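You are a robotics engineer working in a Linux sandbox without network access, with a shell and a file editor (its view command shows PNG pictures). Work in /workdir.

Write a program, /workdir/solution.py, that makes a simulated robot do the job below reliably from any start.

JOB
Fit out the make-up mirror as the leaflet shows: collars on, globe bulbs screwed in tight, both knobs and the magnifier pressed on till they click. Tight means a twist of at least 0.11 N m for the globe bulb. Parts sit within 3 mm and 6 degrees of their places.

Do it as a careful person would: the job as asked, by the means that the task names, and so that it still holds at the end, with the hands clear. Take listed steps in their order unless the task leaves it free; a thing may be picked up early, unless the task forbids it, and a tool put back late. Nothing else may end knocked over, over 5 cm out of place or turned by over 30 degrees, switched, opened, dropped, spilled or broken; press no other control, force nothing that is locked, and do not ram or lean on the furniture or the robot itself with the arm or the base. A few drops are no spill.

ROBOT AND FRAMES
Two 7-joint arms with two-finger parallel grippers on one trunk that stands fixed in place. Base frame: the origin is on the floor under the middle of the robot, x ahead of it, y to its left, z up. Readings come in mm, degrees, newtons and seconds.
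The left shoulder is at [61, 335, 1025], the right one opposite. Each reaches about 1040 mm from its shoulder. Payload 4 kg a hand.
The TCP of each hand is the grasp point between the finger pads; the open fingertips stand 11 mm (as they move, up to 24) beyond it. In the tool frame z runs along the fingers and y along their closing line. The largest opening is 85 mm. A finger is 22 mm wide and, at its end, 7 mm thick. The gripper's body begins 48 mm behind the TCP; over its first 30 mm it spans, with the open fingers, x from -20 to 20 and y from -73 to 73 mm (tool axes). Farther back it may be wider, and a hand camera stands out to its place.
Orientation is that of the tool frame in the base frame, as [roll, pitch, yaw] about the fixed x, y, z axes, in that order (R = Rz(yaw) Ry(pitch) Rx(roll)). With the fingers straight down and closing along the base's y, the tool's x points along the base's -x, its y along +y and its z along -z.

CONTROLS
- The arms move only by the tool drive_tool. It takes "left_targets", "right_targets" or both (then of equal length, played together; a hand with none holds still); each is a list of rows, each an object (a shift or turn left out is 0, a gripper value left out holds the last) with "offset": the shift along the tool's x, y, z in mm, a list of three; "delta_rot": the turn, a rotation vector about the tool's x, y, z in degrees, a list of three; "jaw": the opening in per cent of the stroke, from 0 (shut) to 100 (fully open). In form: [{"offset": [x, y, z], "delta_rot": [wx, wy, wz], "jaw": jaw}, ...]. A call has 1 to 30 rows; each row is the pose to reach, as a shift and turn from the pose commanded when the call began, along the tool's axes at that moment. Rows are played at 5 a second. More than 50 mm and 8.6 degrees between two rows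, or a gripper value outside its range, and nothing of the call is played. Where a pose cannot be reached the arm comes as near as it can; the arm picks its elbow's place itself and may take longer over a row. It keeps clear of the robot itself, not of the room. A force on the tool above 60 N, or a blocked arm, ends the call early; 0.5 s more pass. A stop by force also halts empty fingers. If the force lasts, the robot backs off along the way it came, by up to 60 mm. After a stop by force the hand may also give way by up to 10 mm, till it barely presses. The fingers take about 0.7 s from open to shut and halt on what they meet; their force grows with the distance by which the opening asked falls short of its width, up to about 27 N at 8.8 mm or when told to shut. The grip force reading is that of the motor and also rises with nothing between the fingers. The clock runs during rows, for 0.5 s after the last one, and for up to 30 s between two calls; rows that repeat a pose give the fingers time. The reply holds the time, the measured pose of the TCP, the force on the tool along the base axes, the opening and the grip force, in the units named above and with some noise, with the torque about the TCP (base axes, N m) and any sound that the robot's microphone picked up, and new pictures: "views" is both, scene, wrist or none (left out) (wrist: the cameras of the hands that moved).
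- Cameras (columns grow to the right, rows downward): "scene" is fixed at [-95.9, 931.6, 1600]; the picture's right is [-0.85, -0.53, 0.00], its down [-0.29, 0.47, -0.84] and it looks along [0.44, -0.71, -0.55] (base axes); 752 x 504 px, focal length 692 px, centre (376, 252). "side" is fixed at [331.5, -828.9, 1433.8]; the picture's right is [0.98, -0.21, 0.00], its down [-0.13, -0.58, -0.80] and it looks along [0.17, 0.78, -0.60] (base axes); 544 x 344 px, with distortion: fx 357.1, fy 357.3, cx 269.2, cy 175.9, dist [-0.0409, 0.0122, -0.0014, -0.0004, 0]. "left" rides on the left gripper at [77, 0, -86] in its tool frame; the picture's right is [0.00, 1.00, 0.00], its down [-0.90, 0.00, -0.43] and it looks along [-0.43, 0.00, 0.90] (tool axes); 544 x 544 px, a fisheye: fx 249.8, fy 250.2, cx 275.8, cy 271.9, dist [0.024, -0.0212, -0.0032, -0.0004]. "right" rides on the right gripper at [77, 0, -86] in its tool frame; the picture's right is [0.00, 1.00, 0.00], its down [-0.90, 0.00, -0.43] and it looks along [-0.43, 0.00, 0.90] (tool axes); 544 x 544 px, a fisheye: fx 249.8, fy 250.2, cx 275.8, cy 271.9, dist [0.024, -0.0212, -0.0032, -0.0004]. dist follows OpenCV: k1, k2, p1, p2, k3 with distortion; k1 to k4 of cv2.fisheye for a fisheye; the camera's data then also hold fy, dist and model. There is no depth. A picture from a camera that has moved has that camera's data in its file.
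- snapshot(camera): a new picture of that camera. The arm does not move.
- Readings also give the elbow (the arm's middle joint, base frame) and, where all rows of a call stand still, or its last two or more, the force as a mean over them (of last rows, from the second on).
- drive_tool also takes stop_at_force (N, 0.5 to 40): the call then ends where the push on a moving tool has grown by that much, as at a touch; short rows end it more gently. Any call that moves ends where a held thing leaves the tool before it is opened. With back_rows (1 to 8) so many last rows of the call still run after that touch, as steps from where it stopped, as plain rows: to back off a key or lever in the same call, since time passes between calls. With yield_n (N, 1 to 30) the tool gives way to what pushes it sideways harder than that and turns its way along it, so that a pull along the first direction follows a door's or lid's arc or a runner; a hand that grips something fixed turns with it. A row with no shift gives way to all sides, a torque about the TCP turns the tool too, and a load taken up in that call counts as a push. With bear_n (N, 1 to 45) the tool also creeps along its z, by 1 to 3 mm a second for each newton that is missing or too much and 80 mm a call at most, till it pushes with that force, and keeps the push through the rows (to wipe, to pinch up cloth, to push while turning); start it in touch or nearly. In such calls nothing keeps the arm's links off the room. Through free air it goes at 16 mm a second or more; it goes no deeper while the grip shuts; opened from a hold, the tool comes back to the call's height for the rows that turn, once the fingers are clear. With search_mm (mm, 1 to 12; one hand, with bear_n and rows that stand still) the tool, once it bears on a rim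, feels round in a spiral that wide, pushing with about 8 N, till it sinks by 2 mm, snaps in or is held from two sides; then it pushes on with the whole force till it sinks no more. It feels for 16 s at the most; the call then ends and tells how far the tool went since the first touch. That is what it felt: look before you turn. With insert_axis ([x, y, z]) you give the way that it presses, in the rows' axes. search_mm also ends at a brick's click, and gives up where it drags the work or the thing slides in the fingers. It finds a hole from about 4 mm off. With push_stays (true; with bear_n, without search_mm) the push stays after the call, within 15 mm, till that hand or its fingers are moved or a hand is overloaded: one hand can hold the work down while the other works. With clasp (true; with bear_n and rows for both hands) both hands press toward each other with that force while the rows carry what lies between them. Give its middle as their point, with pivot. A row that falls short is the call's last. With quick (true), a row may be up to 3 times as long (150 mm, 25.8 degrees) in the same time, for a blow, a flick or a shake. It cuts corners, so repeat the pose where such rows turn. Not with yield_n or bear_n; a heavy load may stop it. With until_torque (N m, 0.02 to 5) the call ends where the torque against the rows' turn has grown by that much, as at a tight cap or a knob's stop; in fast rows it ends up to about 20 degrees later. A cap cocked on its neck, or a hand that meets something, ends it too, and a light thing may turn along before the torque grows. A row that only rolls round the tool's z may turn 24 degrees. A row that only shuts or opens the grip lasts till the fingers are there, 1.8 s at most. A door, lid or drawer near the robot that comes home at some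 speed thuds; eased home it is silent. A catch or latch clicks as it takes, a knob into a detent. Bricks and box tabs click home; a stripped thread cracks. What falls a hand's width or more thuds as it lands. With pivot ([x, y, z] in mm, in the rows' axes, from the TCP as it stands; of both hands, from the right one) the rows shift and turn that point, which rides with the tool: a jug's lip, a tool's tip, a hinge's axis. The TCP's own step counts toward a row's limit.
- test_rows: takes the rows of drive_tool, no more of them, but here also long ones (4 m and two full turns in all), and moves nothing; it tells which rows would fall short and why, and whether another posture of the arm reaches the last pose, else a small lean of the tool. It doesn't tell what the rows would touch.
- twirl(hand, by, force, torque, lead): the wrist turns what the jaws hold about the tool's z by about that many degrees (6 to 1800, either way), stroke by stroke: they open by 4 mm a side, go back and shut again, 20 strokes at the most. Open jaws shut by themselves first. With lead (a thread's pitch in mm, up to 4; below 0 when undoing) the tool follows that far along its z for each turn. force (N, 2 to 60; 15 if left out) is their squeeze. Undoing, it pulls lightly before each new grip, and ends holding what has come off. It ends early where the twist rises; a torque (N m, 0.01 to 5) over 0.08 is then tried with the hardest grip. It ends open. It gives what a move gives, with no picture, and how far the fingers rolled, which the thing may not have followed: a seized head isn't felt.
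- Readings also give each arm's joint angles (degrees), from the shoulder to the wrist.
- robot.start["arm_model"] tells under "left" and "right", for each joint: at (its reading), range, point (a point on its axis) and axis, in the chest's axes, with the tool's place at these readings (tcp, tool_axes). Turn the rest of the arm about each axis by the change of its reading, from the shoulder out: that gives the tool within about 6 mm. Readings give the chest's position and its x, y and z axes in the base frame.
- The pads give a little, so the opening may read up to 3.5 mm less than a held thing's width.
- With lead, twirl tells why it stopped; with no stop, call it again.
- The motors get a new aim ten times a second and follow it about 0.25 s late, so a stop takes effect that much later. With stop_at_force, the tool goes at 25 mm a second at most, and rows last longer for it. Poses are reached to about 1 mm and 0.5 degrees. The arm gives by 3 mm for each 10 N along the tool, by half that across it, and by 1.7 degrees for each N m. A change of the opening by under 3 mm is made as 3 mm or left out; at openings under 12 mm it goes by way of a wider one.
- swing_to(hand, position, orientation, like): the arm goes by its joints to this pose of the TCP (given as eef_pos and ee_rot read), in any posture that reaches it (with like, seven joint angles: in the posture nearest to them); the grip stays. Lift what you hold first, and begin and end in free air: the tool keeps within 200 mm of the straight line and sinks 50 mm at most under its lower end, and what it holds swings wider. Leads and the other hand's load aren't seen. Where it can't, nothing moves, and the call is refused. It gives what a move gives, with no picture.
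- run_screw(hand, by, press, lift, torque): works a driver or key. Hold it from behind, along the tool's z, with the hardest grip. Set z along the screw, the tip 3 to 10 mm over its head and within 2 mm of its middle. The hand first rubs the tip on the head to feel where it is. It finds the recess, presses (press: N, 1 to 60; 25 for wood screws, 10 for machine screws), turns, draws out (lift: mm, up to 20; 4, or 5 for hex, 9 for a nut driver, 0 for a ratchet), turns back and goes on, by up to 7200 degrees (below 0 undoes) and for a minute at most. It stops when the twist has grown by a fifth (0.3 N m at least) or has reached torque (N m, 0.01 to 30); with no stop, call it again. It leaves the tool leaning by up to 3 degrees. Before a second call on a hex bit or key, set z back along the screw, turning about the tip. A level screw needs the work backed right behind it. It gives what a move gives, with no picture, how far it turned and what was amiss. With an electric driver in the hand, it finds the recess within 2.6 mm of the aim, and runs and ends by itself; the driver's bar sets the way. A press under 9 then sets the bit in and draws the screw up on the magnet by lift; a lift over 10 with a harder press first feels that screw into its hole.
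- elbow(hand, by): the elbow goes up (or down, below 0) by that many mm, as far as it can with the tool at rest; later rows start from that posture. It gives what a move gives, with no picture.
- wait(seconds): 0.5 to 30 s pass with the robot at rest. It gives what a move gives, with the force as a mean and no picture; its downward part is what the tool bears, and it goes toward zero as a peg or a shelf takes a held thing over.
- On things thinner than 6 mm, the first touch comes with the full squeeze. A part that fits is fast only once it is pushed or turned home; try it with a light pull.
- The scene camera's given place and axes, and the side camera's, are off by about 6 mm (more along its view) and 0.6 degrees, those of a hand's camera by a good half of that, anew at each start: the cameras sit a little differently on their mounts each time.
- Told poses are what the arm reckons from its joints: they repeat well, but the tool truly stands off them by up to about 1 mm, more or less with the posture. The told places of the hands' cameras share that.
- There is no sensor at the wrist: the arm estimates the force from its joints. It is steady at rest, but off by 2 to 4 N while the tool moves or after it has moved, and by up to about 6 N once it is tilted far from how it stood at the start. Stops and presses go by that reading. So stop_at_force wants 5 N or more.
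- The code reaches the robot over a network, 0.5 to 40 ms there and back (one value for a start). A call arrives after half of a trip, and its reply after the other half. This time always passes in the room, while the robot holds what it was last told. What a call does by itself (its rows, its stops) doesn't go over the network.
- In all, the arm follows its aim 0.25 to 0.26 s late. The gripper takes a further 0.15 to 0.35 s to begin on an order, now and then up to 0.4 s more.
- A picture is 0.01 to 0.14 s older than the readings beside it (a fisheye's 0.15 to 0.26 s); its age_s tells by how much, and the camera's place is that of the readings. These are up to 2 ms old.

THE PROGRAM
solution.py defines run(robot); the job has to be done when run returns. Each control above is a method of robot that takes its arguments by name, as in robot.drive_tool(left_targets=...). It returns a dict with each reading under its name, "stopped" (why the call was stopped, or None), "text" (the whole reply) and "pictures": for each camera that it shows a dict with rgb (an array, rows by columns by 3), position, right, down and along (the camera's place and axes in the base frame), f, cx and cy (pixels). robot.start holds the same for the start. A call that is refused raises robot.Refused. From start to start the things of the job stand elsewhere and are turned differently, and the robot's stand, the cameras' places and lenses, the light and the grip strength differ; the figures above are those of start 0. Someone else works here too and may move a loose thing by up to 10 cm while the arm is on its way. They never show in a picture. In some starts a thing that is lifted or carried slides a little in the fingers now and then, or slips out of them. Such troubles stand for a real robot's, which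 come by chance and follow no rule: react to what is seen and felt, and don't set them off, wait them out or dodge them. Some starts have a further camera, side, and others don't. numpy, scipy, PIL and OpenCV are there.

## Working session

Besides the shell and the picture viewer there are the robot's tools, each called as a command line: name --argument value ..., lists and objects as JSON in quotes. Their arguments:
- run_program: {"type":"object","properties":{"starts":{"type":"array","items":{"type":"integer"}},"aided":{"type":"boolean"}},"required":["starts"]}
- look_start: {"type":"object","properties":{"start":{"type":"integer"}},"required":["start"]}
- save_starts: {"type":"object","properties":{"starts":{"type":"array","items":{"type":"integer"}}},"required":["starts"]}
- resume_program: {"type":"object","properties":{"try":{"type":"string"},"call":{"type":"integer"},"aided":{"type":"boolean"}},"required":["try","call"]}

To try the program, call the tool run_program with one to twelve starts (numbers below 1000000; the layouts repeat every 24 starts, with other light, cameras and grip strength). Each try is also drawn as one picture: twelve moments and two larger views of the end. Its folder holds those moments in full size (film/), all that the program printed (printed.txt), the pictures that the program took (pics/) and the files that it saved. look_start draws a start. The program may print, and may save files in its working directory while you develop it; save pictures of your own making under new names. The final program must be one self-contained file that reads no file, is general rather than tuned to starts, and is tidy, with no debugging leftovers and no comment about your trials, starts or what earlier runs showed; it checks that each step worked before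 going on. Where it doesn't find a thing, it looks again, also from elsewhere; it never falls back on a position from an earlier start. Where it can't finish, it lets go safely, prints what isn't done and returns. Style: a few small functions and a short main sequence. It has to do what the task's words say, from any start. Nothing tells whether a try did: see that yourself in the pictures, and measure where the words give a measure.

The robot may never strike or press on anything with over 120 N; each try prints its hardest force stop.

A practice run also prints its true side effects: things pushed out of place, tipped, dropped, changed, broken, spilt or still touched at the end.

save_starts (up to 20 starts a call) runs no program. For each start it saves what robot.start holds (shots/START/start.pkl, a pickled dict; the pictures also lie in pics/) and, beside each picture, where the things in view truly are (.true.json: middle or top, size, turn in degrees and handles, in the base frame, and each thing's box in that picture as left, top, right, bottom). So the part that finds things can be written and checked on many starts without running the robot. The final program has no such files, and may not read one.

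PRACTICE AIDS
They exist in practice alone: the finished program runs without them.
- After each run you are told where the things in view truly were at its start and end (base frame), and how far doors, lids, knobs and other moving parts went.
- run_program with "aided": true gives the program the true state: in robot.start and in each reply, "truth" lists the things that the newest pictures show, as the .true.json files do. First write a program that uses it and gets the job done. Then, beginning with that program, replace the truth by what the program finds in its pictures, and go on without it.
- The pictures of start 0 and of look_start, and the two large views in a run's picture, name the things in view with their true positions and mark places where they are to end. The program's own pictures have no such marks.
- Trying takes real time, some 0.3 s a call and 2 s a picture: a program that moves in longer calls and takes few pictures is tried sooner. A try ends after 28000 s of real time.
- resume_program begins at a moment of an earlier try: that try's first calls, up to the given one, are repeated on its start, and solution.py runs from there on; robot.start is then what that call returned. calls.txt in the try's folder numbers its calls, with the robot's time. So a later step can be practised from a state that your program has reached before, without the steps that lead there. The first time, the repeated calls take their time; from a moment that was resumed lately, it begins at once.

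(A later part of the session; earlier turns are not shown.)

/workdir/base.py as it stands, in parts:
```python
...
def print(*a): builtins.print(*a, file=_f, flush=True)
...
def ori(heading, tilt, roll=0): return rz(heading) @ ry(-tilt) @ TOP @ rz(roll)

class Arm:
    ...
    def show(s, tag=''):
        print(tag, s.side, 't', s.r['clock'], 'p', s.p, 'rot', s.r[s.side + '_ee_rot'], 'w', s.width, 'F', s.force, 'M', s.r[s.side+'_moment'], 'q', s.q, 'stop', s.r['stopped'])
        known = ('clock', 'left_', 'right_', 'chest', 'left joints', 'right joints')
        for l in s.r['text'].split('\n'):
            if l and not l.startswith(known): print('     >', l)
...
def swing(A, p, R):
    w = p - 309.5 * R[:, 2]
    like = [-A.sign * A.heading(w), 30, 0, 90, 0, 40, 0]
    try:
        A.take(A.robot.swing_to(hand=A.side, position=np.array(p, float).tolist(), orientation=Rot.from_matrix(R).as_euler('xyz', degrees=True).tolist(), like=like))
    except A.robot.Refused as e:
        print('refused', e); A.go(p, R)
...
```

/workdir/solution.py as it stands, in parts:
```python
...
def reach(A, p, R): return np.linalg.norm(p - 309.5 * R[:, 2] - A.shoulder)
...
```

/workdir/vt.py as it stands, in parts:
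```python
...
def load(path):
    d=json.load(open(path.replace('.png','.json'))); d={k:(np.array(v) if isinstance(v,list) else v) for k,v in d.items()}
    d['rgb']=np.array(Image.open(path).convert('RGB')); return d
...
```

```bash
cd /workdir && df -h . | tail -1; du -sh runs/011_start2/*; ls runs/011_start2/pics | head -12; head -12 runs/011_start2/calls.txt | cut -c1-200; python - <<'E'
import pickle
s=pickle.load(open('shots/0/start.pkl','rb'))
m=s['arm_model']['right']
print(m if not isinstance(m,dict) else {k:v for k,v in m.items()})
E
cat > ex8.py <<'E'
def run(robot):
    R = Arm(robot, 'right')
    swing(R, np.array([450, -430., 1030]), ori(0, 15)); R.show('park')
    for p, O in (([650,-300,900], ori(0,30)), ([950,-300,900], ori(0,10)), ([600,-300,900], ori(170,10)), ([600,-300,900], ori(-170,10))):
        rows = R.rows(p, O, step=400, turn=60)
        r = robot.test_rows(right_targets=rows)
        print({k: v for k, v in r.items() if k != 'truth'})
E
cat base.py ex8.py > solution.py
```

```text
/dev/vda        252G  2.2G   79G   3% /
4.0K	runs/011_start2/calls.txt
3.7M	runs/011_start2/film
1.6M	runs/011_start2/film.png
20M	runs/011_start2/log.pkl
8.0K	runs/011_start2/out.txt
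12M	runs/011_start2/pics
0	runs/011_start2/printed.txt
8.0K	runs/011_start2/solution.py
4.0K	runs/011_start2/truth.pkl
000_left.json
000_left.png
000_right.json
000_right.png
000_scene.json
000_scene.png
000_side.json
000_side.png
007_left.json
007_left.png
009_left.json
009_left.png
1 7.3 s swing_to
2 14.6 s swing_to
3 19.9 s swing_to
4 20.0 s snapshot
5 23.1 s drive_tool
6 23.1 s snapshot
7 25.9 s drive_tool
8 25.9 s snapshot
9 28.6 s drive_tool
10 28.7 s snapshot
11 31.0 s drive_tool
12 31.0 s snapshot
{'at': [14.05, 19.93, -23.93, 70.33, 8.04, 91.36, 143.53], 'range': [[-175.0, 175.0], [-126.0, 126.0], [-175.0, 175.0], [2.0, 145.0], [-175.0, 175.0], [-117.0, 117.0], [-175.0, 175.0]], 'point': [[60.0, -330.0, -128.4], [61.3, -335.2, 0.0], [132.4, -324.0, 197.8], [198.2, -301.5, 396.4], [362.0, -172.5, 402.1], [447.0, -109.3, 404.5], [446.9, -109.5, 237.1]], 'axis': [[0.0, 0.0, 1.0], [-0.2428, 0.9701, 0.0], [-0.3307, -0.0828, -0.9401], [-0.5917, 0.7942, 0.1383], [-0.8036, -0.5948, -0.023], [-0.5949, 0.8038, -0.0015], [-0.0003, 0.0017, 1.0]], 'slides': [False, False, False, False, False, False, False], 'tcp': [447.0, -109.7, 95.0], 'tool_axes': [[-1.0, -0.0006, -0.0003], [-0.0006, 1.0, -0.0017], [0.0003, -0.0017, -1.0]]}
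```

run_program --starts '[0]' --aided true

```text
start 0: the program ran to its end; ended at 7 s after 5 calls; force stops 0; side effects: none; picture: runs/012_start0/film.png
truly, at the start (base frame, mm): make-up mirror middle [625.0, 20.0, 827.0], turned -90.0 degrees; brass collar middle [515.0, 235.0, 811.0], turned -90.0 degrees; brass collar middle [515.0, 300.0, 811.0], turned -90.0 degrees; brass collar middle [580.0, 235.0, 811.0], turned -90.0 degrees; brass collar middle [580.0, 300.0, 811.0], turned -90.0 degrees; brass collar middle [638.0, 250.0, 811.0], turned -137.0 degrees; brass collar middle [651.0, 314.0, 811.0], turned 26.0 degrees; globe bulb middle [523.0, -219.0, 841.0], turned -90.0 degrees; globe bulb middle [585.0, -219.0, 841.0], turned -90.0 degrees; globe bulb middle [647.0, -219.0, 841.0], turned -90.0 degrees; globe bulb middle [606.0, -435.0, 817.0], turned 28.0 degrees; globe bulb middle [585.0, -281.0, 841.0], turned -90.0 degrees; globe bulb middle [510.0, -442.0, 817.0], turned 137.0 degrees; dimmer knob middle [526.0, 414.0, 814.0], turned -123.0 degrees; dimmer knob middle [655.0, 370.0, 814.0], turned -90.0 degrees; spot magnifier middle [582.0, 370.0, 815.0], turned -90.0 degrees
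truly, at the end (base frame, mm): make-up mirror middle [625.0, 20.0, 827.0], turned -90.0 degrees; brass collar middle [515.0, 235.0, 811.0], turned -90.0 degrees; brass collar middle [515.0, 300.0, 811.0], turned -90.0 degrees; brass collar middle [580.0, 235.0, 811.0], turned -90.0 degrees; brass collar middle [580.0, 300.0, 811.0], turned -90.0 degrees; brass collar middle [638.0, 250.0, 811.0], turned -137.0 degrees; brass collar middle [651.0, 314.0, 811.0], turned 26.0 degrees; globe bulb middle [523.0, -219.0, 841.0], turned -90.0 degrees; globe bulb middle [585.0, -219.0, 841.0], turned -90.0 degrees; globe bulb middle [647.0, -219.0, 841.0], turned -90.0 degrees; globe bulb middle [606.0, -435.0, 817.0], turned 28.0 degrees; globe bulb middle [585.0, -281.0, 841.0], turned -90.0 degrees; globe bulb middle [510.0, -442.0, 817.0], turned 137.0 degrees; dimmer knob middle [526.0, 414.0, 814.0], turned -123.0 degrees; dimmer knob middle [655.0, 370.0, 814.0], turned -90.0 degrees; spot magnifier middle [582.0, 370.0, 815.0], turned -90.0 degrees
```

```bash
cd /workdir && cat $(ls -d runs/* | tail -1)/out.txt
```

```text
park right t 7.0 p [ 450.4 -430.4 1030.2] rot [180.0, -15.0, 0.0] w 85.2 F [-0.8 -3.3 -1. ] M [0.69, -0.08, 0.11] q [-36.2   5.4 -19.7 106.4  -3.1  54.2  18.3] stop None
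{'stopped': None, 'text': 'every row is in reach', 'every row is in reach': '', 'pictures': {}}
{'stopped': None, 'text': 'right hand would fall short: row 2 (row 2: joint 4 at its end (1 is at the shoulder); short by 132.0 mm and 2.0 degrees; no clear posture reaches the last pose from here)', 'right hand would fall short': 'row 2 (row 2: joint 4 at its end (1 is at the shoulder); short by 132.0 mm and 2.0 degrees; no clear posture reaches the last pose from here)', 'pictures': {}}
{'stopped': None, 'text': 'every row is in reach', 'every row is in reach': '', 'pictures': {}}
{'stopped': None, 'text': 'every row is in reach', 'every row is in reach': '', 'pictures': {}}
```

```bash
cd /workdir/src && cat > p1_see.py <<'E'
"""Fits out the make-up mirror: magnifier, knobs, collars, then bulbs. Lengths are in mm, angles in degrees."""
from dataclasses import dataclass, replace
from itertools import product

import cv2
import numpy as np
from scipy.ndimage import maximum_filter1d
from scipy.optimize import least_squares
from scipy.spatial.transform import Rotation

UP = np.array([0.0, 0.0, 1.0])
RANDOM = np.random.default_rng(0)

# Heights above the floor.
TABLE, MAT, TRAY, FRAME, SOCKET_TOP = 800, 805, 825, 833, 849
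# Where the parts' centres belong, from the mirror's middle: x to its top, y to its left, z above the floor.
SOCKETS = [(x, y) for y in (118, -118) for x in (95, 20, -55)]
PLACES = {
    'magnifier': [(-98, 0, 843)],
    'knob': [(-100, -62, 842), (-100, 62, 842)],
    'collar': [(x, y, 839.5) for x, y in SOCKETS],
    'bulb': [(x, y, 879) for x, y in SOCKETS],
}
# Radius and half height of the parts. A bulb's centre is that of its globe; its axis points away from its base.
SIZES = {'magnifier': (26, 10), 'knob': (11.5, 8.5), 'collar': (18, 6.5), 'bulb': (20, 20)}
# A bulb as a chain of balls (place on the axis, radius): globe, neck and base.
BALLS = np.array([(0, 20.2), (-21, 10.4), (-31, 6.5), (-34, 6.5), (-37, 6.5)])
# The visible edges of the other things, as cylinders (radius, from, to) along the axis. A hole runs backwards.
EDGES = {
    'socket': [(10.8, -8, 7)],
    'magnifier': [(26, -9, 9.5), (23.3, 10, 10)],
    'knob': [(11.5, -8.5, 7), (8.2, 8.5, 8.5)],
    'collar': [(18, -5.5, 5), (11.3, 6.5, -6.5)],
}
# The least evidence on which a thing is believed to be there.
SURE = {'socket': 0.4, 'magnifier': 0.3, 'knob': 0.4, 'collar': 0.33, 'bulb': 0.27}


class Trouble(Exception):
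    """A step did not work as it should."""


@dataclass(eq=False)
class Thing:
    kind: str
    centre: np.ndarray
    axis: np.ndarray
    score: float = 0.0


# ---------------------------------------------------------------- geometry

def dot(a, b):
    return np.einsum('...i,...i', a, b)


def length(v):
    return np.sqrt(dot(v, v))


def unit(v):
    return v / (length(v)[..., None] + 1e-9)


def angle(a, b):
    return np.degrees(np.arccos(np.clip(dot(unit(a), unit(b)), -1, 1)))


def bearing(v):
    return np.degrees(np.arctan2(v[..., 1], v[..., 0]))


def turn(vector):
    return Rotation.from_rotvec(vector, degrees=True).as_matrix()


def turn_vector(rotation):
    return Rotation.from_matrix(rotation).as_rotvec(degrees=True)


def swing(start, end):
    """The rotation vector of the shortest turn from one direction to another."""
    return unit(np.cross(start, end)) * angle(start, end)


def posture(heading, tilt):
    """Tool axes for fingers that point down and, by tilt, toward a heading, with the camera in front."""
    return turn(np.multiply.outer(heading, UP)) @ turn(np.multiply.outer(tilt, (0, -1, 0))) @ np.diag([1, -1, -1])


def on_mirror(pose, points):
    """Takes points from the mirror's frame to the base frame; its pose is x, y and its turn."""
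    return np.asarray(points, float) @ turn(pose[2] * UP).T + (pose[0], pose[1], 0)


def from_mirror(pose, points):
    return (points - (pose[0], pose[1], 0)) @ turn(pose[2] * UP)


def grid_around(spot, reach, step):
    steps = np.arange(-reach, reach + 1, step)
    return np.stack(np.meshgrid(spot[0] + steps, spot[1] + steps, 0.0, indexing='ij'), -1)[:, :, 0]


def fingertip(opening):
    """How far the fingertips stand beyond the TCP."""
    return 11 + 0.94 * (np.sqrt(57.15 ** 2 - (opening / 2 - 4.8) ** 2) - 43)


def hand_boxes(opening):
    """The hand as the surface points of boxes in the tool frame: fingers and palm, then camera and wrist."""
    y, z = opening / 2, fingertip(opening)
    finger = [(11, y, y + 7.5, z - 38, z), (14, y, y + 14, z - 42, z - 28), (14, y, y + 22, z - 48, z - 35),
              (20, y - 8, y + 32, z - 65, z - 43), (20, 15, 72, -100, -60)]
    boxes = [((-x, x), (side * a, side * b), (c, d)) for x, a, b, c, d in finger for side in (1, -1)]
    boxes += [((-30, 30), (-38, 38), (-105, -62)), ((-54, -32), (-17, 17), (-121, -85)),
              ((40, 98), (-13, 13), (-116, -85)), ((0, 81), (-45, 45), (-171, -138)),
              ((-38, 38), (-30, 30), (-200, -104)), ((-44, 44), (-36, 36), (-350, -200))]
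    grids = [np.stack(np.meshgrid(*[np.linspace(a, b, int(abs(b - a) / (5 - box[2][1] / 12)) + 2) for a, b in box]), -1)
             for box in boxes]
    return [grid[np.isclose(grid[..., None], box).any((-1, -2))] for grid, box in zip(grids, boxes)]


# ---------------------------------------------------------------- seeing

class View:
    """A picture of a hand's fisheye camera, with the directions of its edges where the hand is not in the way."""

    def __init__(self, picture, mount, position, rotation, opening):
        self.picture, self.rgb = picture, picture['rgb'].astype(np.float32)
        self.correct(mount)
        middle = round(picture['cx']), round(picture['cy'])
        self.free = cv2.circle(np.zeros(self.rgb.shape[:2], np.float32), middle, 255, 1, -1)
        for box in hand_boxes(opening)[:11]:
            pixels = self.pixel(position + box @ rotation.T).round().astype(np.int32)
            cv2.fillConvexPoly(self.free, cv2.convexHull(pixels), 0)
        self.free = cv2.erode(self.free, None)
        smooth = cv2.GaussianBlur(np.sqrt(self.rgb + 10), None, 0.7)
        gx, gy = (cv2.Scharr(smooth, -1, *order) / 32 for order in ((1, 0), (0, 1)))
        a, b = dot(gx, gx) - dot(gy, gy), 2 * dot(gx, gy)
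        strongest = cv2.dilate(np.hypot(a, b), None) + 0.03
        self.sharp = np.dstack([a / strongest, b / strongest, np.ones_like(a)]) * self.free[..., None]
        self.blurred = cv2.GaussianBlur(self.sharp, None, 1.5)

    def correct(self, mount):
        """Moves the told camera by a shift and a turn in its own axes."""
        u, _, v = np.linalg.svd(np.stack([self.picture[name] for name in ('right', 'down', 'along')], 1))
        self.eye = self.picture['position'] + u @ v @ mount[:3]
        self.axes = u @ v @ turn(mount[3:])

    def pixel(self, points):
        lens, local = self.picture, (points - self.eye) @ self.axes
        radius = length(local[..., :2]) + 1e-9
        theta = np.minimum(np.arctan2(radius, local[..., 2]), 1.4)
        scale = theta * np.polyval([*lens['dist'][::-1], 1], theta ** 2) / radius
        return local[..., :2] * scale[..., None] * (lens['f'], lens['fy']) + (lens['cx'], lens['cy'])


def sample(image, pixels):
    return cv2.remap(image, pixels.astype(np.float32), None, cv2.INTER_LINEAR)


def circle(normal, toward):
    """The radial and tangent directions of points on circles round these normals."""
    side = unit(np.cross(normal, toward + (0.01, 0.02, 0)))
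    front, phi = np.cross(side, normal), np.linspace(0, 2 * np.pi, 24, endpoint=False)[:, None] + 0.13
    return np.cos(phi) * front + np.sin(phi) * side, np.cos(phi) * side - np.sin(phi) * front


def outline(shape, centres, axes, eye):
    """Points on the edges that an eye sees of a shape at many poses, with their tangents and weights."""
    centres, axes = centres[:, None], axes[:, None]
    sight = eye - centres
    if shape in EDGES:
        radial, tangents = circle(axes, sight)
        rims = [centres + radius * radial + axes * np.where(
                    (dot(radial, sight) > radius) == (dot(axes, sight) > high), low, high)[..., None]
                for radius, low, high in EDGES[shape]]
        return np.hstack(rims), np.hstack([tangents] * len(rims)), 1
    radial, tangents = circle(unit(sight), axes)
    if shape == 'bulb':
        return centres + BALLS[0, 1] * unit(radial + 20 * sight / dot(sight, sight)[..., None]), tangents, 1
    points = np.hstack([centres + along * axes + radius * radial for along, radius in BALLS[1:]])
    rays = unit(points - eye)
    covered = [length(np.cross(rays, sight - along * axes)) < radius - 0.15 for along, radius in BALLS[1:]]
    behind = (length(np.cross(rays, sight)) < 21) & ((dot(points - centres, rays) > 0) | (length(points - centres) < 21))
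    return points, np.hstack([tangents] * len(covered)), 4 * ~(np.any(covered, 0) | behind)


def evidence(views, shape, centres, axes, sharp=True):
    """For each pose, how well the pictures' edges follow the shape's: about 0.5 if well, below 0 if not at all."""
    scores = []
    for view in views:
        points, tangents, weights = outline(shape, centres, axes, view.eye)
        pixels = view.pixel(points)
        tx, ty = np.moveaxis(unit(view.pixel(points + tangents) - pixels), -1, 0)
        a, b, free = np.moveaxis(sample(view.sharp if sharp else view.blurred, pixels), -1, 0)
        scores.append((weights * (a * (ty * ty - tx * tx) - 2 * b * tx * ty - 0.15 * free)).mean(1))
    return np.mean(scores, 0)


def refine(views, thing, shift, lean, shape=None):
    """The best fitting pose near that of the thing; shift and lean tell how far off that may be."""
    shape = shape or thing.kind
    scale = np.r_[np.broadcast_to(shift, 3), np.full(3, np.radians(lean))]
    mean, spread = np.zeros(6), np.eye(6)
    for step in range(12):
        tries = mean + RANDOM.standard_normal((240, 6)) @ spread
        centres, axes = thing.centre + (tries * scale)[:, :3], unit(thing.axis + (tries * scale)[:, 3:])
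        scores = evidence(views, shape, centres, axes, sharp=step > 2) - 0.002 * dot(tries, tries)
        best = tries[np.argsort(-scores)[:24]]
        spread = np.linalg.cholesky((best - mean).T @ (best - mean) / len(best) + 1e-6 * np.eye(6)).T
        mean = best.mean(0)
    centre, axis = thing.centre + (mean * scale)[:3], unit(thing.axis + (mean * scale)[3:])
    return Thing(thing.kind, centre, axis, evidence(views, shape, centre[None], axis[None])[0])


def locate_mirror(view):
    """The mirror's rough pose, found by its six dark sockets on the white frame, or None."""
    grid = grid_around((680, 0), 340, 2) + (FRAME + 8) * UP
    pixels = view.pixel(grid)
    grey = np.where(sample(view.free, pixels) > 0.9, sample(view.rgb, pixels).mean(2), 128)
    lit = cv2.morphologyEx(cv2.blur(grey, (3, 3)), cv2.MORPH_CLOSE, np.ones((19, 19)))
    dark = np.maximum(lit - 2 * cv2.blur(grey, (7, 7)), 0) / 255
    best, pose = 0.22, None
    for yaw in range(-40, 41):
        shifts = (np.array(SOCKETS) @ turn(yaw * UP)[:2, :2].T / 2).round().astype(int)
        fit = np.sort([np.roll(dark, -shift, (0, 1)) for shift in shifts], 0)[1:4].mean(0)
        if fit.max() > best:
            best, pose = fit.max(), np.r_[grid.reshape(-1, 3)[fit.argmax(), :2], yaw]
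    return pose


def calibrate(views, pose):
    """The mirror's exact pose and the error of a camera's mount, from the sockets in differently rolled views."""
    sockets = [(x, y, FRAME + 8) for x, y in SOCKETS]

    def errors(x):
        for view in views:
            view.correct(x[3:])
        misses = [view.pixel(on_mirror(x, sockets[k])) - pixel for view, k, pixel in seen]
        return np.r_[np.ravel(misses), x[3:] / (12, 12, 12, 1, 1, 1)]

    unknown = np.r_[pose, np.zeros(6)]
    for shift in (7, 4, 1.5):
        fits = [(view, k, refine([view], Thing('socket', socket, UP), (shift, shift, 0), 0))
                for view in views for k, socket in enumerate(on_mirror(unknown, sockets))]
        seen = [(view, k, view.pixel(fit.centre)) for view, k, fit in fits if fit.score > SURE['socket']]
        unknown = least_squares(errors, unknown, loss='cauchy', f_scale=shift / 2).x
    if len(seen) < 4 * len(views) or np.median(abs(errors(unknown))) > 0.6:
        raise Trouble("the mirror's sockets were not seen clearly")
    return unknown[:3], unknown[3:]
E
cat > p2_find.py <<'E'


def ground(pose, points):
    """The height of the mirror, tray, mat or table at these points."""
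    x, y, _ = np.moveaxis(from_mirror(pose, points), -1, 0)
    tops = {FRAME: (abs(x) < 135) & (abs(y) < 150), TRAY: (abs(x + 40) < 93) & (abs(y + 270) < 62),
            MAT: (abs(x + 2) < 156) & (abs(y) < 400)}
    return np.select(list(tops.values()), list(tops), TABLE)


def find(views, kind, pose, spot, reach):
    """All things of a kind within reach of a spot."""
    grid = grid_around(spot, reach, 2.5)
    inside = length((grid - spot)[..., :2]) <= reach
    points = grid[inside] + (np.maximum(ground(pose, grid[inside]), MAT - 2) + SIZES[kind][1])[:, None] * UP
    guesses = []
    for rise in (0, 12, 26) if kind == 'bulb' else (0,):
        scores = np.zeros(inside.shape, np.float32)
        scores[inside] = evidence(views, kind, points + rise * UP, UP + 0 * points, sharp=False)
        peaks = ((scores == cv2.dilate(scores, np.ones((7, 7)))) & (scores > 0.03))[inside]
        guesses += [Thing(kind, p + rise * UP, UP, s) for p, s in zip(points[peaks], scores[inside][peaks])]
    fits = [refine(views, guess, (2, 2, 4), 12) for guess in sorted(guesses, key=lambda g: -g.score)[:14]]
    return [fit for fit in fits if fit.score > SURE[kind]]


def with_axis(views, thing, pose):
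    """The thing with its axis settled: upright if it nearly is, and for a bulb as the outline of its stem shows."""
    if thing.kind != 'bulb':
        return replace(thing, axis=UP) if angle(thing.axis, UP) < 6 else thing
    if thing.centre[2] - ground(pose, thing.centre) > 25 and thing.centre[2] > TRAY + 20:
        return replace(thing, axis=UP)
    axes = unit(RANDOM.standard_normal((3000, 3)))
    tips = thing.centre - 42 * axes
    axes = axes[tips[:, 2] > ground(pose, tips) - 2]
    guess = axes[evidence(views, 'stem', thing.centre + 0 * axes, axes, sharp=False).argmax()]
    return replace(thing, axis=refine(views, replace(thing, axis=guess), 0, 4, 'stem').axis)


def distinct(things, taken):
    """The best of the things that overlap each other, leaving out those at the taken spots."""
    kept = []
    for thing in sorted(things, key=lambda t: -t.score):
        if all(length(thing.centre - other.centre) > 20 for other in kept + taken):
            kept.append(thing)
    return kept
E
cat > p3_plan.py <<'E'


# ---------------------------------------------------------------- planning

@dataclass
class Grip:
    """A way to hold a part: the hand's tilt against its axis, its width there and its centre in the tool frame."""
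    tilt: float
    width: float
    centre: np.ndarray
    cost: float

    @property
    def axis(self):
        return posture(0, self.tilt).T @ UP

    @property
    def opening(self):
        return self.width + 12


def flat_grips(kind):
    """Grips on a part's rim, with the fingertips a little above its foot."""
    radius, half = SIZES[kind]
    for tilt, rise in product(range(10, 60, 5), (0, 2, 4)):
        corner = 11 * min(1, tilt / 45)
        above_foot = half - 4.5 + rise + (11 - corner) * np.sin(np.radians(tilt))
        centre = (-corner, 0, fingertip(2 * radius)) + (half - above_foot) * (posture(0, tilt).T @ UP)
        yield Grip(tilt, 2 * radius, centre, rise / 3 + (tilt / 40) ** 2)


def globe_grips(steepest):
    return [Grip(tilt, 40, (fingertip(40) - depth) * UP, (tilt / 45) ** 2 + (9 - depth) / 2)
            for tilt in range(-steepest, steepest + 1, 5) for depth in (9, 5)]


def neck_grips():
    return [Grip(tilt, 21, (fingertip(21) - 8) * UP + 29.5 * (posture(0, tilt).T @ UP), 8) for tilt in (-90, 90)]


def body_points(kind, centre, axis):
    """Points on a part's surface."""
    if kind == 'bulb':
        rays = unit(np.array([ray for ray in product((-1, 0, 1), repeat=3) if any(ray)]))
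        return np.vstack([centre + along * axis + radius * rays for along, radius in BALLS])
    radius, half = SIZES[kind]
    return np.vstack([centre - half * axis + share * radius * circle(axis, axis)[0] for share in (0.5, 1)])


class Relief:
    """A height map of all that the hand has to keep off, once with a narrow and once with a wide margin."""

    def __init__(self, pose, things):
        grid = grid_around(pose, 700, 2)
        self.corner = grid[0, 0, :2]
        x, y, _ = np.moveaxis(from_mirror(pose, grid), -1, 0)
        leaflet = np.where(abs(y) < 215, np.minimum(MAT + 1.8 * (x - 145), 1080), 0)
        top = np.max([ground(pose, grid), leaflet, np.where(abs(y) > 620, 920, 0)], 0)
        knolls = [(on_mirror(pose, (x, y, SOCKET_TOP)), 11, 0) for x, y in SOCKETS]
        for thing in things:
            if thing.kind == 'bulb':
                knolls += [(thing.centre + along * thing.axis, radius, 1) for along, radius in BALLS]
            else:
                radius, half = SIZES[thing.kind]
                knolls.append((thing.centre + (half + radius * length(thing.axis[:2])) * UP, radius, 0))
        for centre, radius, dome in knolls:
            window = tuple(slice(max(k - 16, 0), max(k + 16, 0)) for k in self.cell(centre))
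            inside = radius ** 2 - length((grid[window] - centre)[..., :2]) ** 2
            top[window] = np.maximum(top[window], (inside > 0) * (centre[2] + dome * np.sqrt(abs(inside))))
        self.maps = [cv2.dilate(top, cv2.getStructuringElement(cv2.MORPH_ELLIPSE, (n, n))) for n in (3, 9)]

    def cell(self, points):
        return np.clip(((points[..., :2] - self.corner) / 2).round().astype(int), 0, 700)

    def gaps(self, positions, rotations, points):
        """The least height of tool points over the narrow and the wide map, for each of many hand poses."""
        placed = positions[:, None] + points @ np.swapaxes(rotations, 1, 2)
        i, j = np.moveaxis(self.cell(placed), -1, 0)
        lowered = placed[..., 2] - 0.03 * np.maximum(-points[:, 2], 0)
        return [(lowered - top[i, j]).min(1) for top in self.maps]


def strain(shoulder, positions, rotations):
    """How awkward hand poses are for an arm with its elbow up; infinite where they are out of its reach."""
    wrist = positions - 309.5 * rotations[..., 2] - shoulder
    span, lifted = length(wrist), length(wrist + 60 * UP)
    crook = np.degrees(np.arccos(np.clip((314 ** 2 + span ** 2 - 421 ** 2) / (628 * span), -1, 1)))
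    m = np.swapaxes(posture(bearing(wrist), 180 - angle(wrist, UP) - crook), 1, 2) @ rotations
    bend = angle(m[..., 2], UP)
    twist = np.degrees(np.arctan2(m[:, 1, 0] - m[:, 0, 1], m[:, 0, 0] + m[:, 1, 1]))
    cost = (twist / 70) ** 2 + (bend / 100) ** 4 + np.maximum(lifted - 670, 0) / 25
    return np.where((lifted < 722) & (span > 300) & (bend < 100) & (abs(twist) < 125), cost, np.inf)


def best_pose(shoulder, relief, thing, grip, sweep=0):
    """The cost and hand pose of the best heading for a grip on a thing, with room to turn by sweep to each side."""
    rotations = turn(swing(UP, thing.axis)) @ posture(np.arange(0, 360, 10), grip.tilt)
    positions = thing.centre - rotations @ grip.centre
    cost = strain(shoulder, positions, rotations)
    near = np.isfinite(cost)
    points = np.vstack(hand_boxes(grip.opening) + hand_boxes(grip.width)[:2])
    narrow, wide = relief.gaps(positions[near], rotations[near], points)
    cost[near] += np.where(narrow > 0.8, np.clip(-wide / 3, 0, 2), np.inf)
    cost = maximum_filter1d(cost, 1 + 2 * (sweep // 10), mode='wrap')
    k = cost.argmin()
    return cost[k], (positions[k], rotations[k])


def plan_move(shoulder, relief, thing, goal, grips):
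    """The best grip for taking a thing to a goal, with the hand's poses at both ends, or None."""
    best, plan = np.inf, None
    for grip in sorted(grips, key=lambda g: g.cost):
        if grip.cost < best:
            pick_cost, pick = best_pose(shoulder, relief, thing, grip)
            put_cost, put = best_pose(shoulder, relief, goal, grip) if pick_cost < best else (np.inf, None)
            if grip.cost + pick_cost + put_cost < best:
                best, plan = grip.cost + pick_cost + put_cost, (grip, pick, put)
    return plan
E
cat > p4_arm.py <<'E'


# ---------------------------------------------------------------- moving

class Arm:
    def __init__(self, robot, side):
        self.robot, self.side = robot, side
        self.sign = 1 if side == 'left' else -1
        self.shoulder = np.array([61, 335 * self.sign, 1025])
        self.mount = np.zeros(6)
        self.parked = False
        self.read(robot.start)

    def read(self, reply):
        self.position = np.array(reply[f'{self.side}_eef_pos'], float)
        self.rotation = Rotation.from_euler('xyz', reply[f'{self.side}_ee_rot'], degrees=True).as_matrix()
        self.width, self.joints = reply[f'{self.side}_width'], reply[f'{self.side}_joint angles']
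        return reply

    def drive(self, rows, **options):
        self.parked = False
        return self.read(self.robot.drive_tool(**{f'{self.side}_targets': rows}, **options))

    def jaw(self, opening):
        self.drive([{'jaw': opening / 0.85}])

    def line(self, start, end, step=45):
        """Poses along a straight line. The hand leans over directly and rolls the way round that the wrist allows."""
        ends = []
        for position, rotation in (start, end):
            lean, ahead = swing(-UP, rotation[:, 2]), bearing(position - self.shoulder)
            yaw = bearing(turn(-lean) @ rotation[:, 0])
            ends.append(np.r_[position, lean, ahead + (yaw - ahead + 180) % 360 - 180])
        change = ends[1] - ends[0]
        count = int(max(length(change[:3]) / step, length(change[3:]) / 7)) + 1
        return [(x[:3], turn(x[3:6]) @ posture(x[6], 0)) for x in np.linspace(*ends, count + 1)[1:]]

    def rows(self, poses):
        return [{'offset': ((position - self.position) @ self.rotation).tolist(),
                 'delta_rot': turn_vector(self.rotation.T @ rotation).tolist()} for position, rotation in poses]

    def move(self, position, rotation=None, **options):
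        """Goes straight to a pose and settles there. Returns why it stopped early, if it did."""
        goal = position, self.rotation if rotation is None else rotation
        poses = self.line((self.position, self.rotation), goal) + [goal]
        for k in range(0, len(poses), 22):
            stopped = self.drive(self.rows(poses[k:k + 22]), **options)['stopped']
            if stopped:
                return stopped

    def go(self, position, rotation=None):
        """A move through free air, which has to arrive."""
        stopped = self.move(position, rotation)
        turned = 0 if rotation is None else length(turn_vector(self.rotation.T @ rotation))
        if stopped or length(self.position - position) > 6 or turned > 4:
            raise Trouble(stopped or f'the {self.side} hand did not reach its pose')

    def travel(self, relief, position, rotation, load=None):
        """Goes up, across and down to a pose, as low as the hand and its load clear everything."""
        points = np.vstack(hand_boxes(self.width) + ([] if load is None else [load]))
        for height in max(self.position[2], position[2]) + np.arange(0, 200, 8):
            start, end = np.r_[self.position[:2], height], np.r_[position[:2], height]
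            poses = self.line((start, self.rotation), (end, rotation), step=8)
            if relief.gaps(*map(np.array, zip(*poses)), points)[1].min() > (3 if load is not None else 15):
                break
        for pose in ((start, self.rotation), (end, rotation), (position, rotation)):
            if length(pose[0] - self.position) > 0.5 or length(turn_vector(self.rotation.T @ pose[1])) > 0.5:
                self.go(*pose)

    def park(self):
        """Swings the empty hand to its own side, with the arm in its easiest posture."""
        if not self.parked:
            if self.position[2] < 990:
                self.move(np.r_[self.position[:2] - 50 * unit(self.position - self.shoulder)[:2], 1000])
            self.read(self.robot.swing_to(hand=self.side, position=[450, 430 * self.sign, 1030],
                                          orientation=[180, -15, 0], like=[-17, 10, 0, 105, 0, 50, 17 * self.sign]))
            self.parked = True

    def look(self):
        self.drive([{}])
        picture = self.robot.snapshot(camera=self.side)['pictures'][self.side]
        return View(picture, self.mount, self.position, self.rotation, self.width)

    def viewpoint(self, spot, aside=0, roll=0, dip=0):
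        """A hand pose from which the camera sees a spot, dip degrees from the fingers' direction."""
        for tilt in range(15, 65, 5):
            rotation = posture(bearing(spot - self.shoulder), tilt) @ turn(roll * UP)
            position = spot - rotation @ (230 * turn((0, -dip, 0)) @ UP + (77, aside, -86))
            position[2] = max(position[2], 935)
            if strain(self.shoulder, position[None], rotation[None])[0] < np.inf:
                break
        return position, rotation
E
cat > p5_job.py <<'E'


# ---------------------------------------------------------------- the job

class Job:
    def __init__(self, robot):
        self.left, self.right = Arm(robot, 'left'), Arm(robot, 'right')
        self.mirror = None
        self.loose, self.fitted = [], []

    def relief(self, without=None):
        return Relief(self.mirror, [thing for thing in self.loose + self.fitted if thing is not without])

    def use(self, arm):
        """Gets the other arm out of the way, and this one out of a twisted posture."""
        (self.right if arm is self.left else self.left).park()
        if abs(arm.joints[2]) > 70 or abs(arm.joints[4]) > 110:
            arm.park()

    def find_mirror(self):
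        """Finds the mirror and, on its sockets, the true mounts of both hand cameras."""
        self.right.park()
        for x, y in ((500, 0), (500, 200), (500, -150), (380, 0), (620, 0)):
            self.use(self.left)
            self.left.park()
            self.left.go(np.array([x, y, 1050]), posture(-15, 30))
            self.mirror = locate_mirror(self.left.look())
            if self.mirror is not None:
                try:
                    return self.calibrate_cameras()
                except Trouble:
                    continue
        raise Trouble('the mirror was not found')

    def calibrate_cameras(self):
        poses = []
        for arm in (self.right, self.left):
            self.use(arm)
            arm.mount, views = np.zeros(6), []
            for roll in (70, 0, -70):
                arm.travel(self.relief(), *arm.viewpoint(on_mirror(self.mirror, (20, 0, 845)), 0, roll * arm.sign, 13))
                views.append(arm.look())
            self.mirror, arm.mount = calibrate(views, self.mirror)
            poses.append(self.mirror)
        self.mirror = np.mean(poses, 0)

    def scan(self, arm, spot, reach=125):
        """Looks at a spot from two sides and renews what is known of the loose parts round it."""
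        self.use(arm)
        arm.jaw(85)
        views = []
        for pose in sorted((arm.viewpoint(spot, aside) for aside in (-60, 60)), key=lambda p: length(p[0] - arm.position)):
            arm.travel(self.relief(), *pose)
            views.append(arm.look())
        sockets = [Thing('socket', on_mirror(self.mirror, (x, y, 841)), UP) for x, y in SOCKETS]
        found = [thing for kind in SIZES for thing in find(views, kind, self.mirror, spot, reach)]
        found = [with_axis(views, thing, self.mirror) for thing in distinct(found, self.fitted + sockets)]
        self.loose = found + [old for old in self.loose if length((old.centre - spot)[:2]) > reach - 15
                              and all(length(old.centre - new.centre) > 20 for new in found)]

    def search(self, kind):
        """Looks over the table, the likeliest spots first, until a loose part of the kind is known."""
        side = -1 if kind == 'bulb' else 1
        for y, x in product((270, 410, 130, -10, 540, -150, -290), (-85, 45)):
            if x < 0 and any(thing.kind == kind for thing in self.loose):
                return
            spot = on_mirror(self.mirror, (x, side * y, 820))
            self.scan(self.left if spot[1] > 0 else self.right, spot)
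        if not any(thing.kind == kind for thing in self.loose):
            raise Trouble(f'no loose {kind} was found')

    def choose(self, arm, goal):
        """The loose part to use for a goal, freshly seen. Lying bulbs go first, while there is most room."""
        self.search(goal.kind)
        parts = sorted((thing for thing in self.loose if thing.kind == goal.kind),
                       key=lambda t: (t.kind == 'bulb' and t.axis[2] > 0.9, length(t.centre - goal.centre)))
        part = next((thing for thing in parts if self.plan(arm, thing, goal)), parts[0])
        self.scan(arm, part.centre)
        for thing in self.loose:
            if thing.kind == part.kind and length(thing.centre - part.centre) < 15:
                return thing
        raise Trouble(f'a {part.kind} is no longer where it was')

    def plan(self, arm, thing, goal):
        grips = globe_grips(65) if thing.kind == 'bulb' else flat_grips(thing.kind)
        return plan_move(arm.shoulder, self.relief(thing), thing, goal, grips)

    def pick(self, arm, thing, grip, pose):
        """Takes hold of a thing, after a last look to see that it is still there."""
        arm.jaw(grip.opening)
        arm.travel(self.relief(), pose[0] + 45 * UP, pose[1])
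        seen = refine([arm.look()], thing, (1.5, 1.5, 0), 0)
        if seen.score < SURE[thing.kind] / 2 or length(seen.centre - thing.centre) > 3:
            raise Trouble(f'a {thing.kind} is no longer where it was')
        arm.move(*pose, stop_at_force=12)
        if length(arm.position - pose[0]) > 4:
            raise Trouble(f'the fingers met something beside a {thing.kind}')
        arm.go(*pose)
        arm.jaw(0)
        if abs(arm.width - grip.width) > 4:
            raise Trouble(f'the fingers did not close on a {thing.kind}')

    def carry(self, arm, thing, grip, position, rotation):
        self.loose = [other for other in self.loose if other is not thing]
        arm.travel(self.relief(), position, rotation, body_points(thing.kind, grip.centre, grip.axis))
        if abs(arm.width - grip.width) > 4:
            raise Trouble(f'a {thing.kind} slipped out of the fingers')

    def let_go(self, arm, grip):
        arm.jaw(grip.opening)
        arm.go(arm.position + 45 * UP)

    def lay_out(self, arm, bulb, goal):
        """Lays a bulb down on a free spot, turned so that it can be taken to its socket from there."""
        relief = self.relief(bulb)
        for heading, y, x in product((180, -135, 135, -90, 90), (-480, -290, -530), (100, 30, -40)):
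            spot = on_mirror(self.mirror, (x, y, 0))
            around = spot + np.vstack([radius * circle(UP, UP)[0] for radius in (15, 30, 45)])
            floor = relief.maps[0][tuple(relief.cell(around).T)]
            if np.ptp(floor) > 0 or floor[0] > MAT:
                continue
            lying = Thing('bulb', spot + (floor[0] + 20.7) * UP, -posture(heading, -77)[:, 2])
            plan = plan_move(arm.shoulder, relief, bulb, lying, globe_grips(130) + neck_grips())
            if plan and plan_move(arm.shoulder, relief, lying, goal, globe_grips(55)):
                grip, pick, put = plan
                self.pick(arm, bulb, grip, pick)
                self.carry(arm, bulb, grip, put[0] + 10 * UP, put[1])
                arm.move(*put, stop_at_force=8)
                self.let_go(arm, grip)
                self.loose.append(lying)
                return
        raise Trouble('a bulb lies where it cannot be gripped')

    def insert(self, arm, thing, goal, grip, pose):
        """Brings a held part over its place, sees how it sits in the fingers, and presses it in."""
        rise, force = {'magnifier': (9, 28), 'knob': (14, 28), 'collar': (20, 10), 'bulb': (11, 8)}[goal.kind]
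        self.carry(arm, thing, grip, pose[0] + rise * UP, pose[1])
        held = Thing(goal.kind, arm.position + arm.rotation @ grip.centre, arm.rotation @ grip.axis)
        seen = refine([arm.look()], held, (2, 2, 1), 0 if goal.kind == 'bulb' else 6)
        if seen.score > SURE[goal.kind] / 2:
            held = seen if angle(seen.axis, UP) > 6 else replace(seen, axis=UP)
        level = turn(swing(held.axis, UP))
        arm.go(goal.centre + rise * UP - level @ (held.centre - arm.position), level @ arm.rotation)
        start = arm.position[2]
        reply = arm.drive([{}] * 10, bear_n=force, search_mm=4, insert_axis=(-UP @ arm.rotation).tolist())
        return start - arm.position[2] > rise - 3, 'snap' in reply['text']

    def seated(self, arm, goal):
        """Whether a part is seen at its place."""
        seen = refine([arm.look()], goal, 1, 3)
        return seen.score > SURE[goal.kind] * 0.7 and length(seen.centre - goal.centre) < 2.5

    def put_on(self, goal):
        """Fetches a part and puts it at its place."""
        arm = self.right if goal.kind == 'bulb' else self.left
        thing = self.choose(arm, goal)
        plan = self.plan(arm, thing, goal)
        if not plan and goal.kind == 'bulb':
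            self.lay_out(arm, thing, goal)
            return False
        if not plan:
            raise Trouble(f'a {goal.kind} lies where it cannot be gripped')
        grip, pick, put = plan
        self.pick(arm, thing, grip, pick)
        sank, clicked = self.insert(arm, thing, goal, grip, put)
        self.let_go(arm, grip)
        self.seated(arm, goal)
        return True

    def tighten(self, bulb):
        """Screws a bulb in by strokes round its own axis until it stops the hand twice in a row."""
        arm = min(self.left, self.right, key=lambda a: length(bulb.centre - a.shoulder))
        self.use(arm)
        relief = self.relief(bulb)
        options = [(best_pose(arm.shoulder, relief, bulb, grip, sweep=40), grip) for grip in globe_grips(45) if grip.tilt >= 0]
        (cost, (_, middle)), grip = min(options, key=lambda option: option[0][0] + 3 * option[1].cost)
        if cost == np.inf:
            raise Trouble('there is no room to turn a bulb')

        def pose(heading, turned):
            rotation = turn(-heading * UP) @ middle
            return bulb.centre + max(7 - 2.8 * turned / 360, 0) * UP - rotation @ grip.centre, rotation

        self.pick(arm, replace(bulb, centre=bulb.centre + 7 * UP), grip, pose(-40, 0))
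        turned, stalls = 0, 0
        while stalls < 2 and turned < 1400:
            before = arm.rotation
            rows = arm.rows([pose(h - 40, turned + h) for h in np.linspace(0, 80, 15)[1:]])
            stopped = arm.drive(rows, until_torque=0.45)['stopped']
            stroke = length(turn_vector(before.T @ arm.rotation))
            turned, stalls = turned + stroke, stalls + 1 if stopped and stroke < 25 else 0
            arm.jaw(grip.opening)
            if stalls < 2:
                arm.drive(arm.rows([pose(h - 40, turned) for h in np.linspace(stroke, 0, int(stroke / 7) + 2)[1:]]))
                arm.go(*pose(-40, turned))
                arm.jaw(0)
        self.let_go(arm, grip)
        self.seated(arm, bulb)

    def recover(self):
        for arm in (self.left, self.right):
            if not arm.parked:
                arm.jaw(min(arm.width + 12, 85))
                arm.move(arm.position + 45 * UP)


def run(robot):
    job = Job(robot)
    job.find_mirror()
    for kind, places in PLACES.items():
        for place in places:
            goal = Thing(kind, on_mirror(job.mirror, place), UP)
            for attempt in range(4):
                try:
                    if job.put_on(replace(goal, centre=goal.centre + 7 * UP * (kind == 'bulb'))):
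                        job.fitted.append(goal)
                        if kind == 'bulb':
                            job.tighten(goal)
                        break
                except Trouble as trouble:
                    print(kind, trouble)
                    job.recover()
    job.left.park()
    job.right.park()
E
cat > dbg.py <<'E'


# ======================= development wrapper
import builtins, pickle, time, traceback, functools
_f = open('out.txt', 'w'); _LOG = []; _N = [0]; _T = [None]
np.set_printoptions(precision=1, suppress=True, linewidth=200)
def log(*a): builtins.print(f'[{_N[0]}]', *a, file=_f, flush=True)
def print(*a): log('PRINT', *a); builtins.print(*a)
def _s(x):
    if isinstance(x, Thing): return f'<{x.kind} {x.centre} tilt {angle(x.axis, UP):.0f} az {bearing(x.axis):.0f} s {x.score:.2f}>'
    if isinstance(x, Grip): return f'<grip tilt {x.tilt} w {x.width} c {x.cost:.1f}>'
    if isinstance(x, Arm): return x.side
    if isinstance(x, (list, tuple)): return '(' + ', '.join(_s(y) for y in x) + ')'
    if isinstance(x, np.ndarray) and x.shape == (3, 3): return f'R(lean {angle(x[:,2], -UP):.0f} to {bearing(x[:,2]):.0f} yaw {bearing(turn(-swing(-UP, x[:,2])) @ x[:,0]):.0f})'
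    if isinstance(x, (View, Job, Relief)): return ''
    if isinstance(x, (float, np.floating)): return f'{x:.2f}'
    return str(x)
class _Robot:
    def __init__(s, r): s.r = r; s.start = r.start; s.Refused = r.Refused
    def __getattr__(s, name):
        def call(**k):
            _N[0] += 1
            try: r = getattr(s.r, name)(**k)
            except s.r.Refused as e: log('REFUSED', name, e); raise
            if 'truth' in r and r['truth']: _T[0] = r['truth']
            opts = {a: b for a, b in k.items() if not a.endswith('_targets') and a not in ('insert_axis', 'like', 'camera')}
            side = k.get('hand') or ('left' if 'left_targets' in k else 'right')
            extra = [l for l in r['text'].split('\n') if l and not l.startswith(('clock', 'left_', 'right_', 'chest', 'left joints', 'right joints', 'truth'))] if name not in ('snapshot',) else []
            if name not in ('snapshot', 'test_rows'):
                log('   .', name[:5], side[0], len(k.get(side + '_targets', [])), opts or '', 't', r['clock'], r[side + '_eef_pos'], 'w', r[side + '_width'], 'F', np.array(r[side + '_force']), 'Mz', r[side + '_moment'][2], 'q', np.array(r[side + '_joint angles']).round().astype(int), *(['!!'] + extra if extra else []))
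            elif name == 'test_rows': log('   . test', r['text'])
            return r
        return call
def _trace(owner, name):
    f = getattr(owner, name) if owner else globals()[name]
    @functools.wraps(f)
    def g(*a, **k):
        log('>', name, *[_s(x) for x in a if not isinstance(x, (View, Job, Relief))])
        try: r = f(*a, **k)
        except Trouble as e: log('< TROUBLE', name, e); raise
        if name == 'scan': log('<', name, *['\n      ' + _s(t) for t in a[0].loose if length((t.centre - a[2])[:2]) < 135])
        elif r is not None: log('<', name, _s(r))
        return r
    setattr(owner, name, g) if owner else globals().__setitem__(name, g)
for _n in list(vars(Job)):
    if callable(getattr(Job, _n)) and not _n.startswith('_') and _n not in ('relief', 'use', 'plan', 'search', 'let_go', 'carry'): _trace(Job, _n)
_trace(None, 'calibrate')
_look = Arm.look
def _look2(s):
    v = _look(s)
    _LOG.append(dict(n=_N[0], side=s.side, pic={k: x for k, x in v.picture.items() if k != 'rgb'}, png=cv2.imencode('.png', v.picture['rgb'])[1], mount=s.mount.copy(), p=s.position.copy(), R=s.rotation.copy(), width=s.width, truth=_T[0], fits=[]))
    v.idx = len(_LOG) - 1
    return v
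Arm.look = _look2
_refine = refine
def refine(views, thing, shift, lean, shape=None):
    r = _refine(views, thing, shift, lean, shape)
    import sys
    who = sys._getframe(1).f_code.co_name
    if who not in ('find', 'calibrate', '<listcomp>'):
        for v in views: _LOG[v.idx]['fits'].append((shape or thing.kind, r.centre, r.axis))
        tr = ''
        if _T[0]:
            c = r.centre - (12 * r.axis if thing.kind == 'bulb' else 0)
            t = min([t for t in _T[0] if thing.kind in t['name']] or _T[0], key=lambda t: length(np.array(t['centre']) - c)); tr = f"truth-seen {np.array(t['centre']) - c} tilt {t['tilt']}"
        log('  refine', who, shape or '', 'pic', [v.idx for v in views], _s(r), 'moved', r.centre - thing.centre, f'{angle(r.axis, thing.axis):.1f}', tr)
    return r
_run = run
def run(robot):
    t0 = time.time()
    try: _run(_Robot(robot))
    except Exception: log(traceback.format_exc()); builtins.print(traceback.format_exc()[-400:])
    finally: pickle.dump(_LOG, open('log.pkl', 'wb')); log('real', round(time.time() - t0), 'cpu', round(time.process_time()))
E
cd /workdir && cat > mk.sh <<'E'
#!/bin/bash
cd /workdir; cat src/p[1-9]_*.py > clean.py
if [ "$1" = final ]; then cp clean.py solution.py; else cat clean.py src/dbg.py $@ > solution.py; fi
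python -m pyflakes clean.py 2>/dev/null; python -c "import clean"; wc -l clean.py
E
chmod +x mk.sh && ./mk.sh
```

```text
731 clean.py
```

run_program --starts '[0]' --aided true

```text
start 0: the program ran to its end; ended at 2512 s after 2236 calls; force stops 0; side effects: none; picture: runs/013_start0/film.png
truly, at the start (base frame, mm): make-up mirror middle [625.0, 20.0, 827.0], turned -90.0 degrees; brass collar middle [515.0, 235.0, 811.0], turned -90.0 degrees; brass collar middle [515.0, 300.0, 811.0], turned -90.0 degrees; brass collar middle [580.0, 235.0, 811.0], turned -90.0 degrees; brass collar middle [580.0, 300.0, 811.0], turned -90.0 degrees; brass collar middle [638.0, 250.0, 811.0], turned -137.0 degrees; brass collar middle [651.0, 314.0, 811.0], turned 26.0 degrees; globe bulb middle [523.0, -219.0, 841.0], turned -90.0 degrees; globe bulb middle [585.0, -219.0, 841.0], turned -90.0 degrees; globe bulb middle [647.0, -219.0, 841.0], turned -90.0 degrees; globe bulb middle [606.0, -435.0, 817.0], turned 28.0 degrees; globe bulb middle [585.0, -281.0, 841.0], turned -90.0 degrees; globe bulb middle [510.0, -442.0, 817.0], turned 137.0 degrees; dimmer knob middle [526.0, 414.0, 814.0], turned -123.0 degrees; dimmer knob middle [655.0, 370.0, 814.0], turned -90.0 degrees; spot magnifier middle [582.0, 370.0, 815.0], turned -90.0 degrees
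truly, at the end (base frame, mm): make-up mirror middle [628.0, 43.0, 827.0], turned -94.0 degrees; brass collar middle [656.0, 159.0, 839.0], turned -101.0 degrees; brass collar middle [713.0, -81.0, 839.0], turned -125.0 degrees; brass collar middle [737.0, 193.0, 823.0], turned -1.0 degrees; brass collar middle [582.0, 165.0, 839.0], turned -114.0 degrees; brass collar middle [732.0, 154.0, 839.0], turned -154.0 degrees; brass collar middle [713.0, -82.0, 852.0], turned -1.0 degrees; globe bulb middle [582.0, 165.0, 874.0], turned -121.0 degrees; globe bulb middle [657.0, 159.0, 867.0], turned 170.0 degrees; globe bulb middle [732.0, 154.0, 867.0], turned 118.0 degrees; globe bulb middle [611.0, 95.0, 850.0], turned -23.0 degrees; globe bulb middle [632.0, 61.0, 850.0], turned -8.0 degrees; globe bulb middle [559.0, 96.0, 856.0], turned -4.0 degrees; dimmer knob middle [533.0, 113.0, 842.0], turned 178.0 degrees; dimmer knob middle [523.0, -11.0, 842.0], turned -135.0 degrees; spot magnifier middle [530.0, 51.0, 845.0], turned -101.0 degrees
collar the left hand did not reach its pose
collar a collar is no longer where it was
collar a collar is no longer where it was
collar the left hand did not reach its pose
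collar the left hand did not reach its pose
collar no loose collar was found
collar no loose collar was found
collar no loose collar was found
collar no loose collar was found
collar no loose collar was found
collar no loose collar was found
collar no loose collar was found
collar no loose collar was found
bulb the right hand did not reach its pose
bulb the right hand did not reach its pose
bulb the right hand did not reach its pose
bulb the right hand did not reach its pose
bulb a bulb is no longer where it was
bulb a bulb is no longer where it was
bulb a bulb is no longer where it was
bulb a bulb is no longer where it was
bulb a bulb is no longer where it was
bulb a bulb is no longer where it was
bulb a bulb is no longer where it was
bulb a bulb is no longer where it was
bulb a bulb is no longer where it was
bulb a bulb is no longer where it was
bulb a bulb is no longer where it was
bulb a bulb is no longer where it was
```

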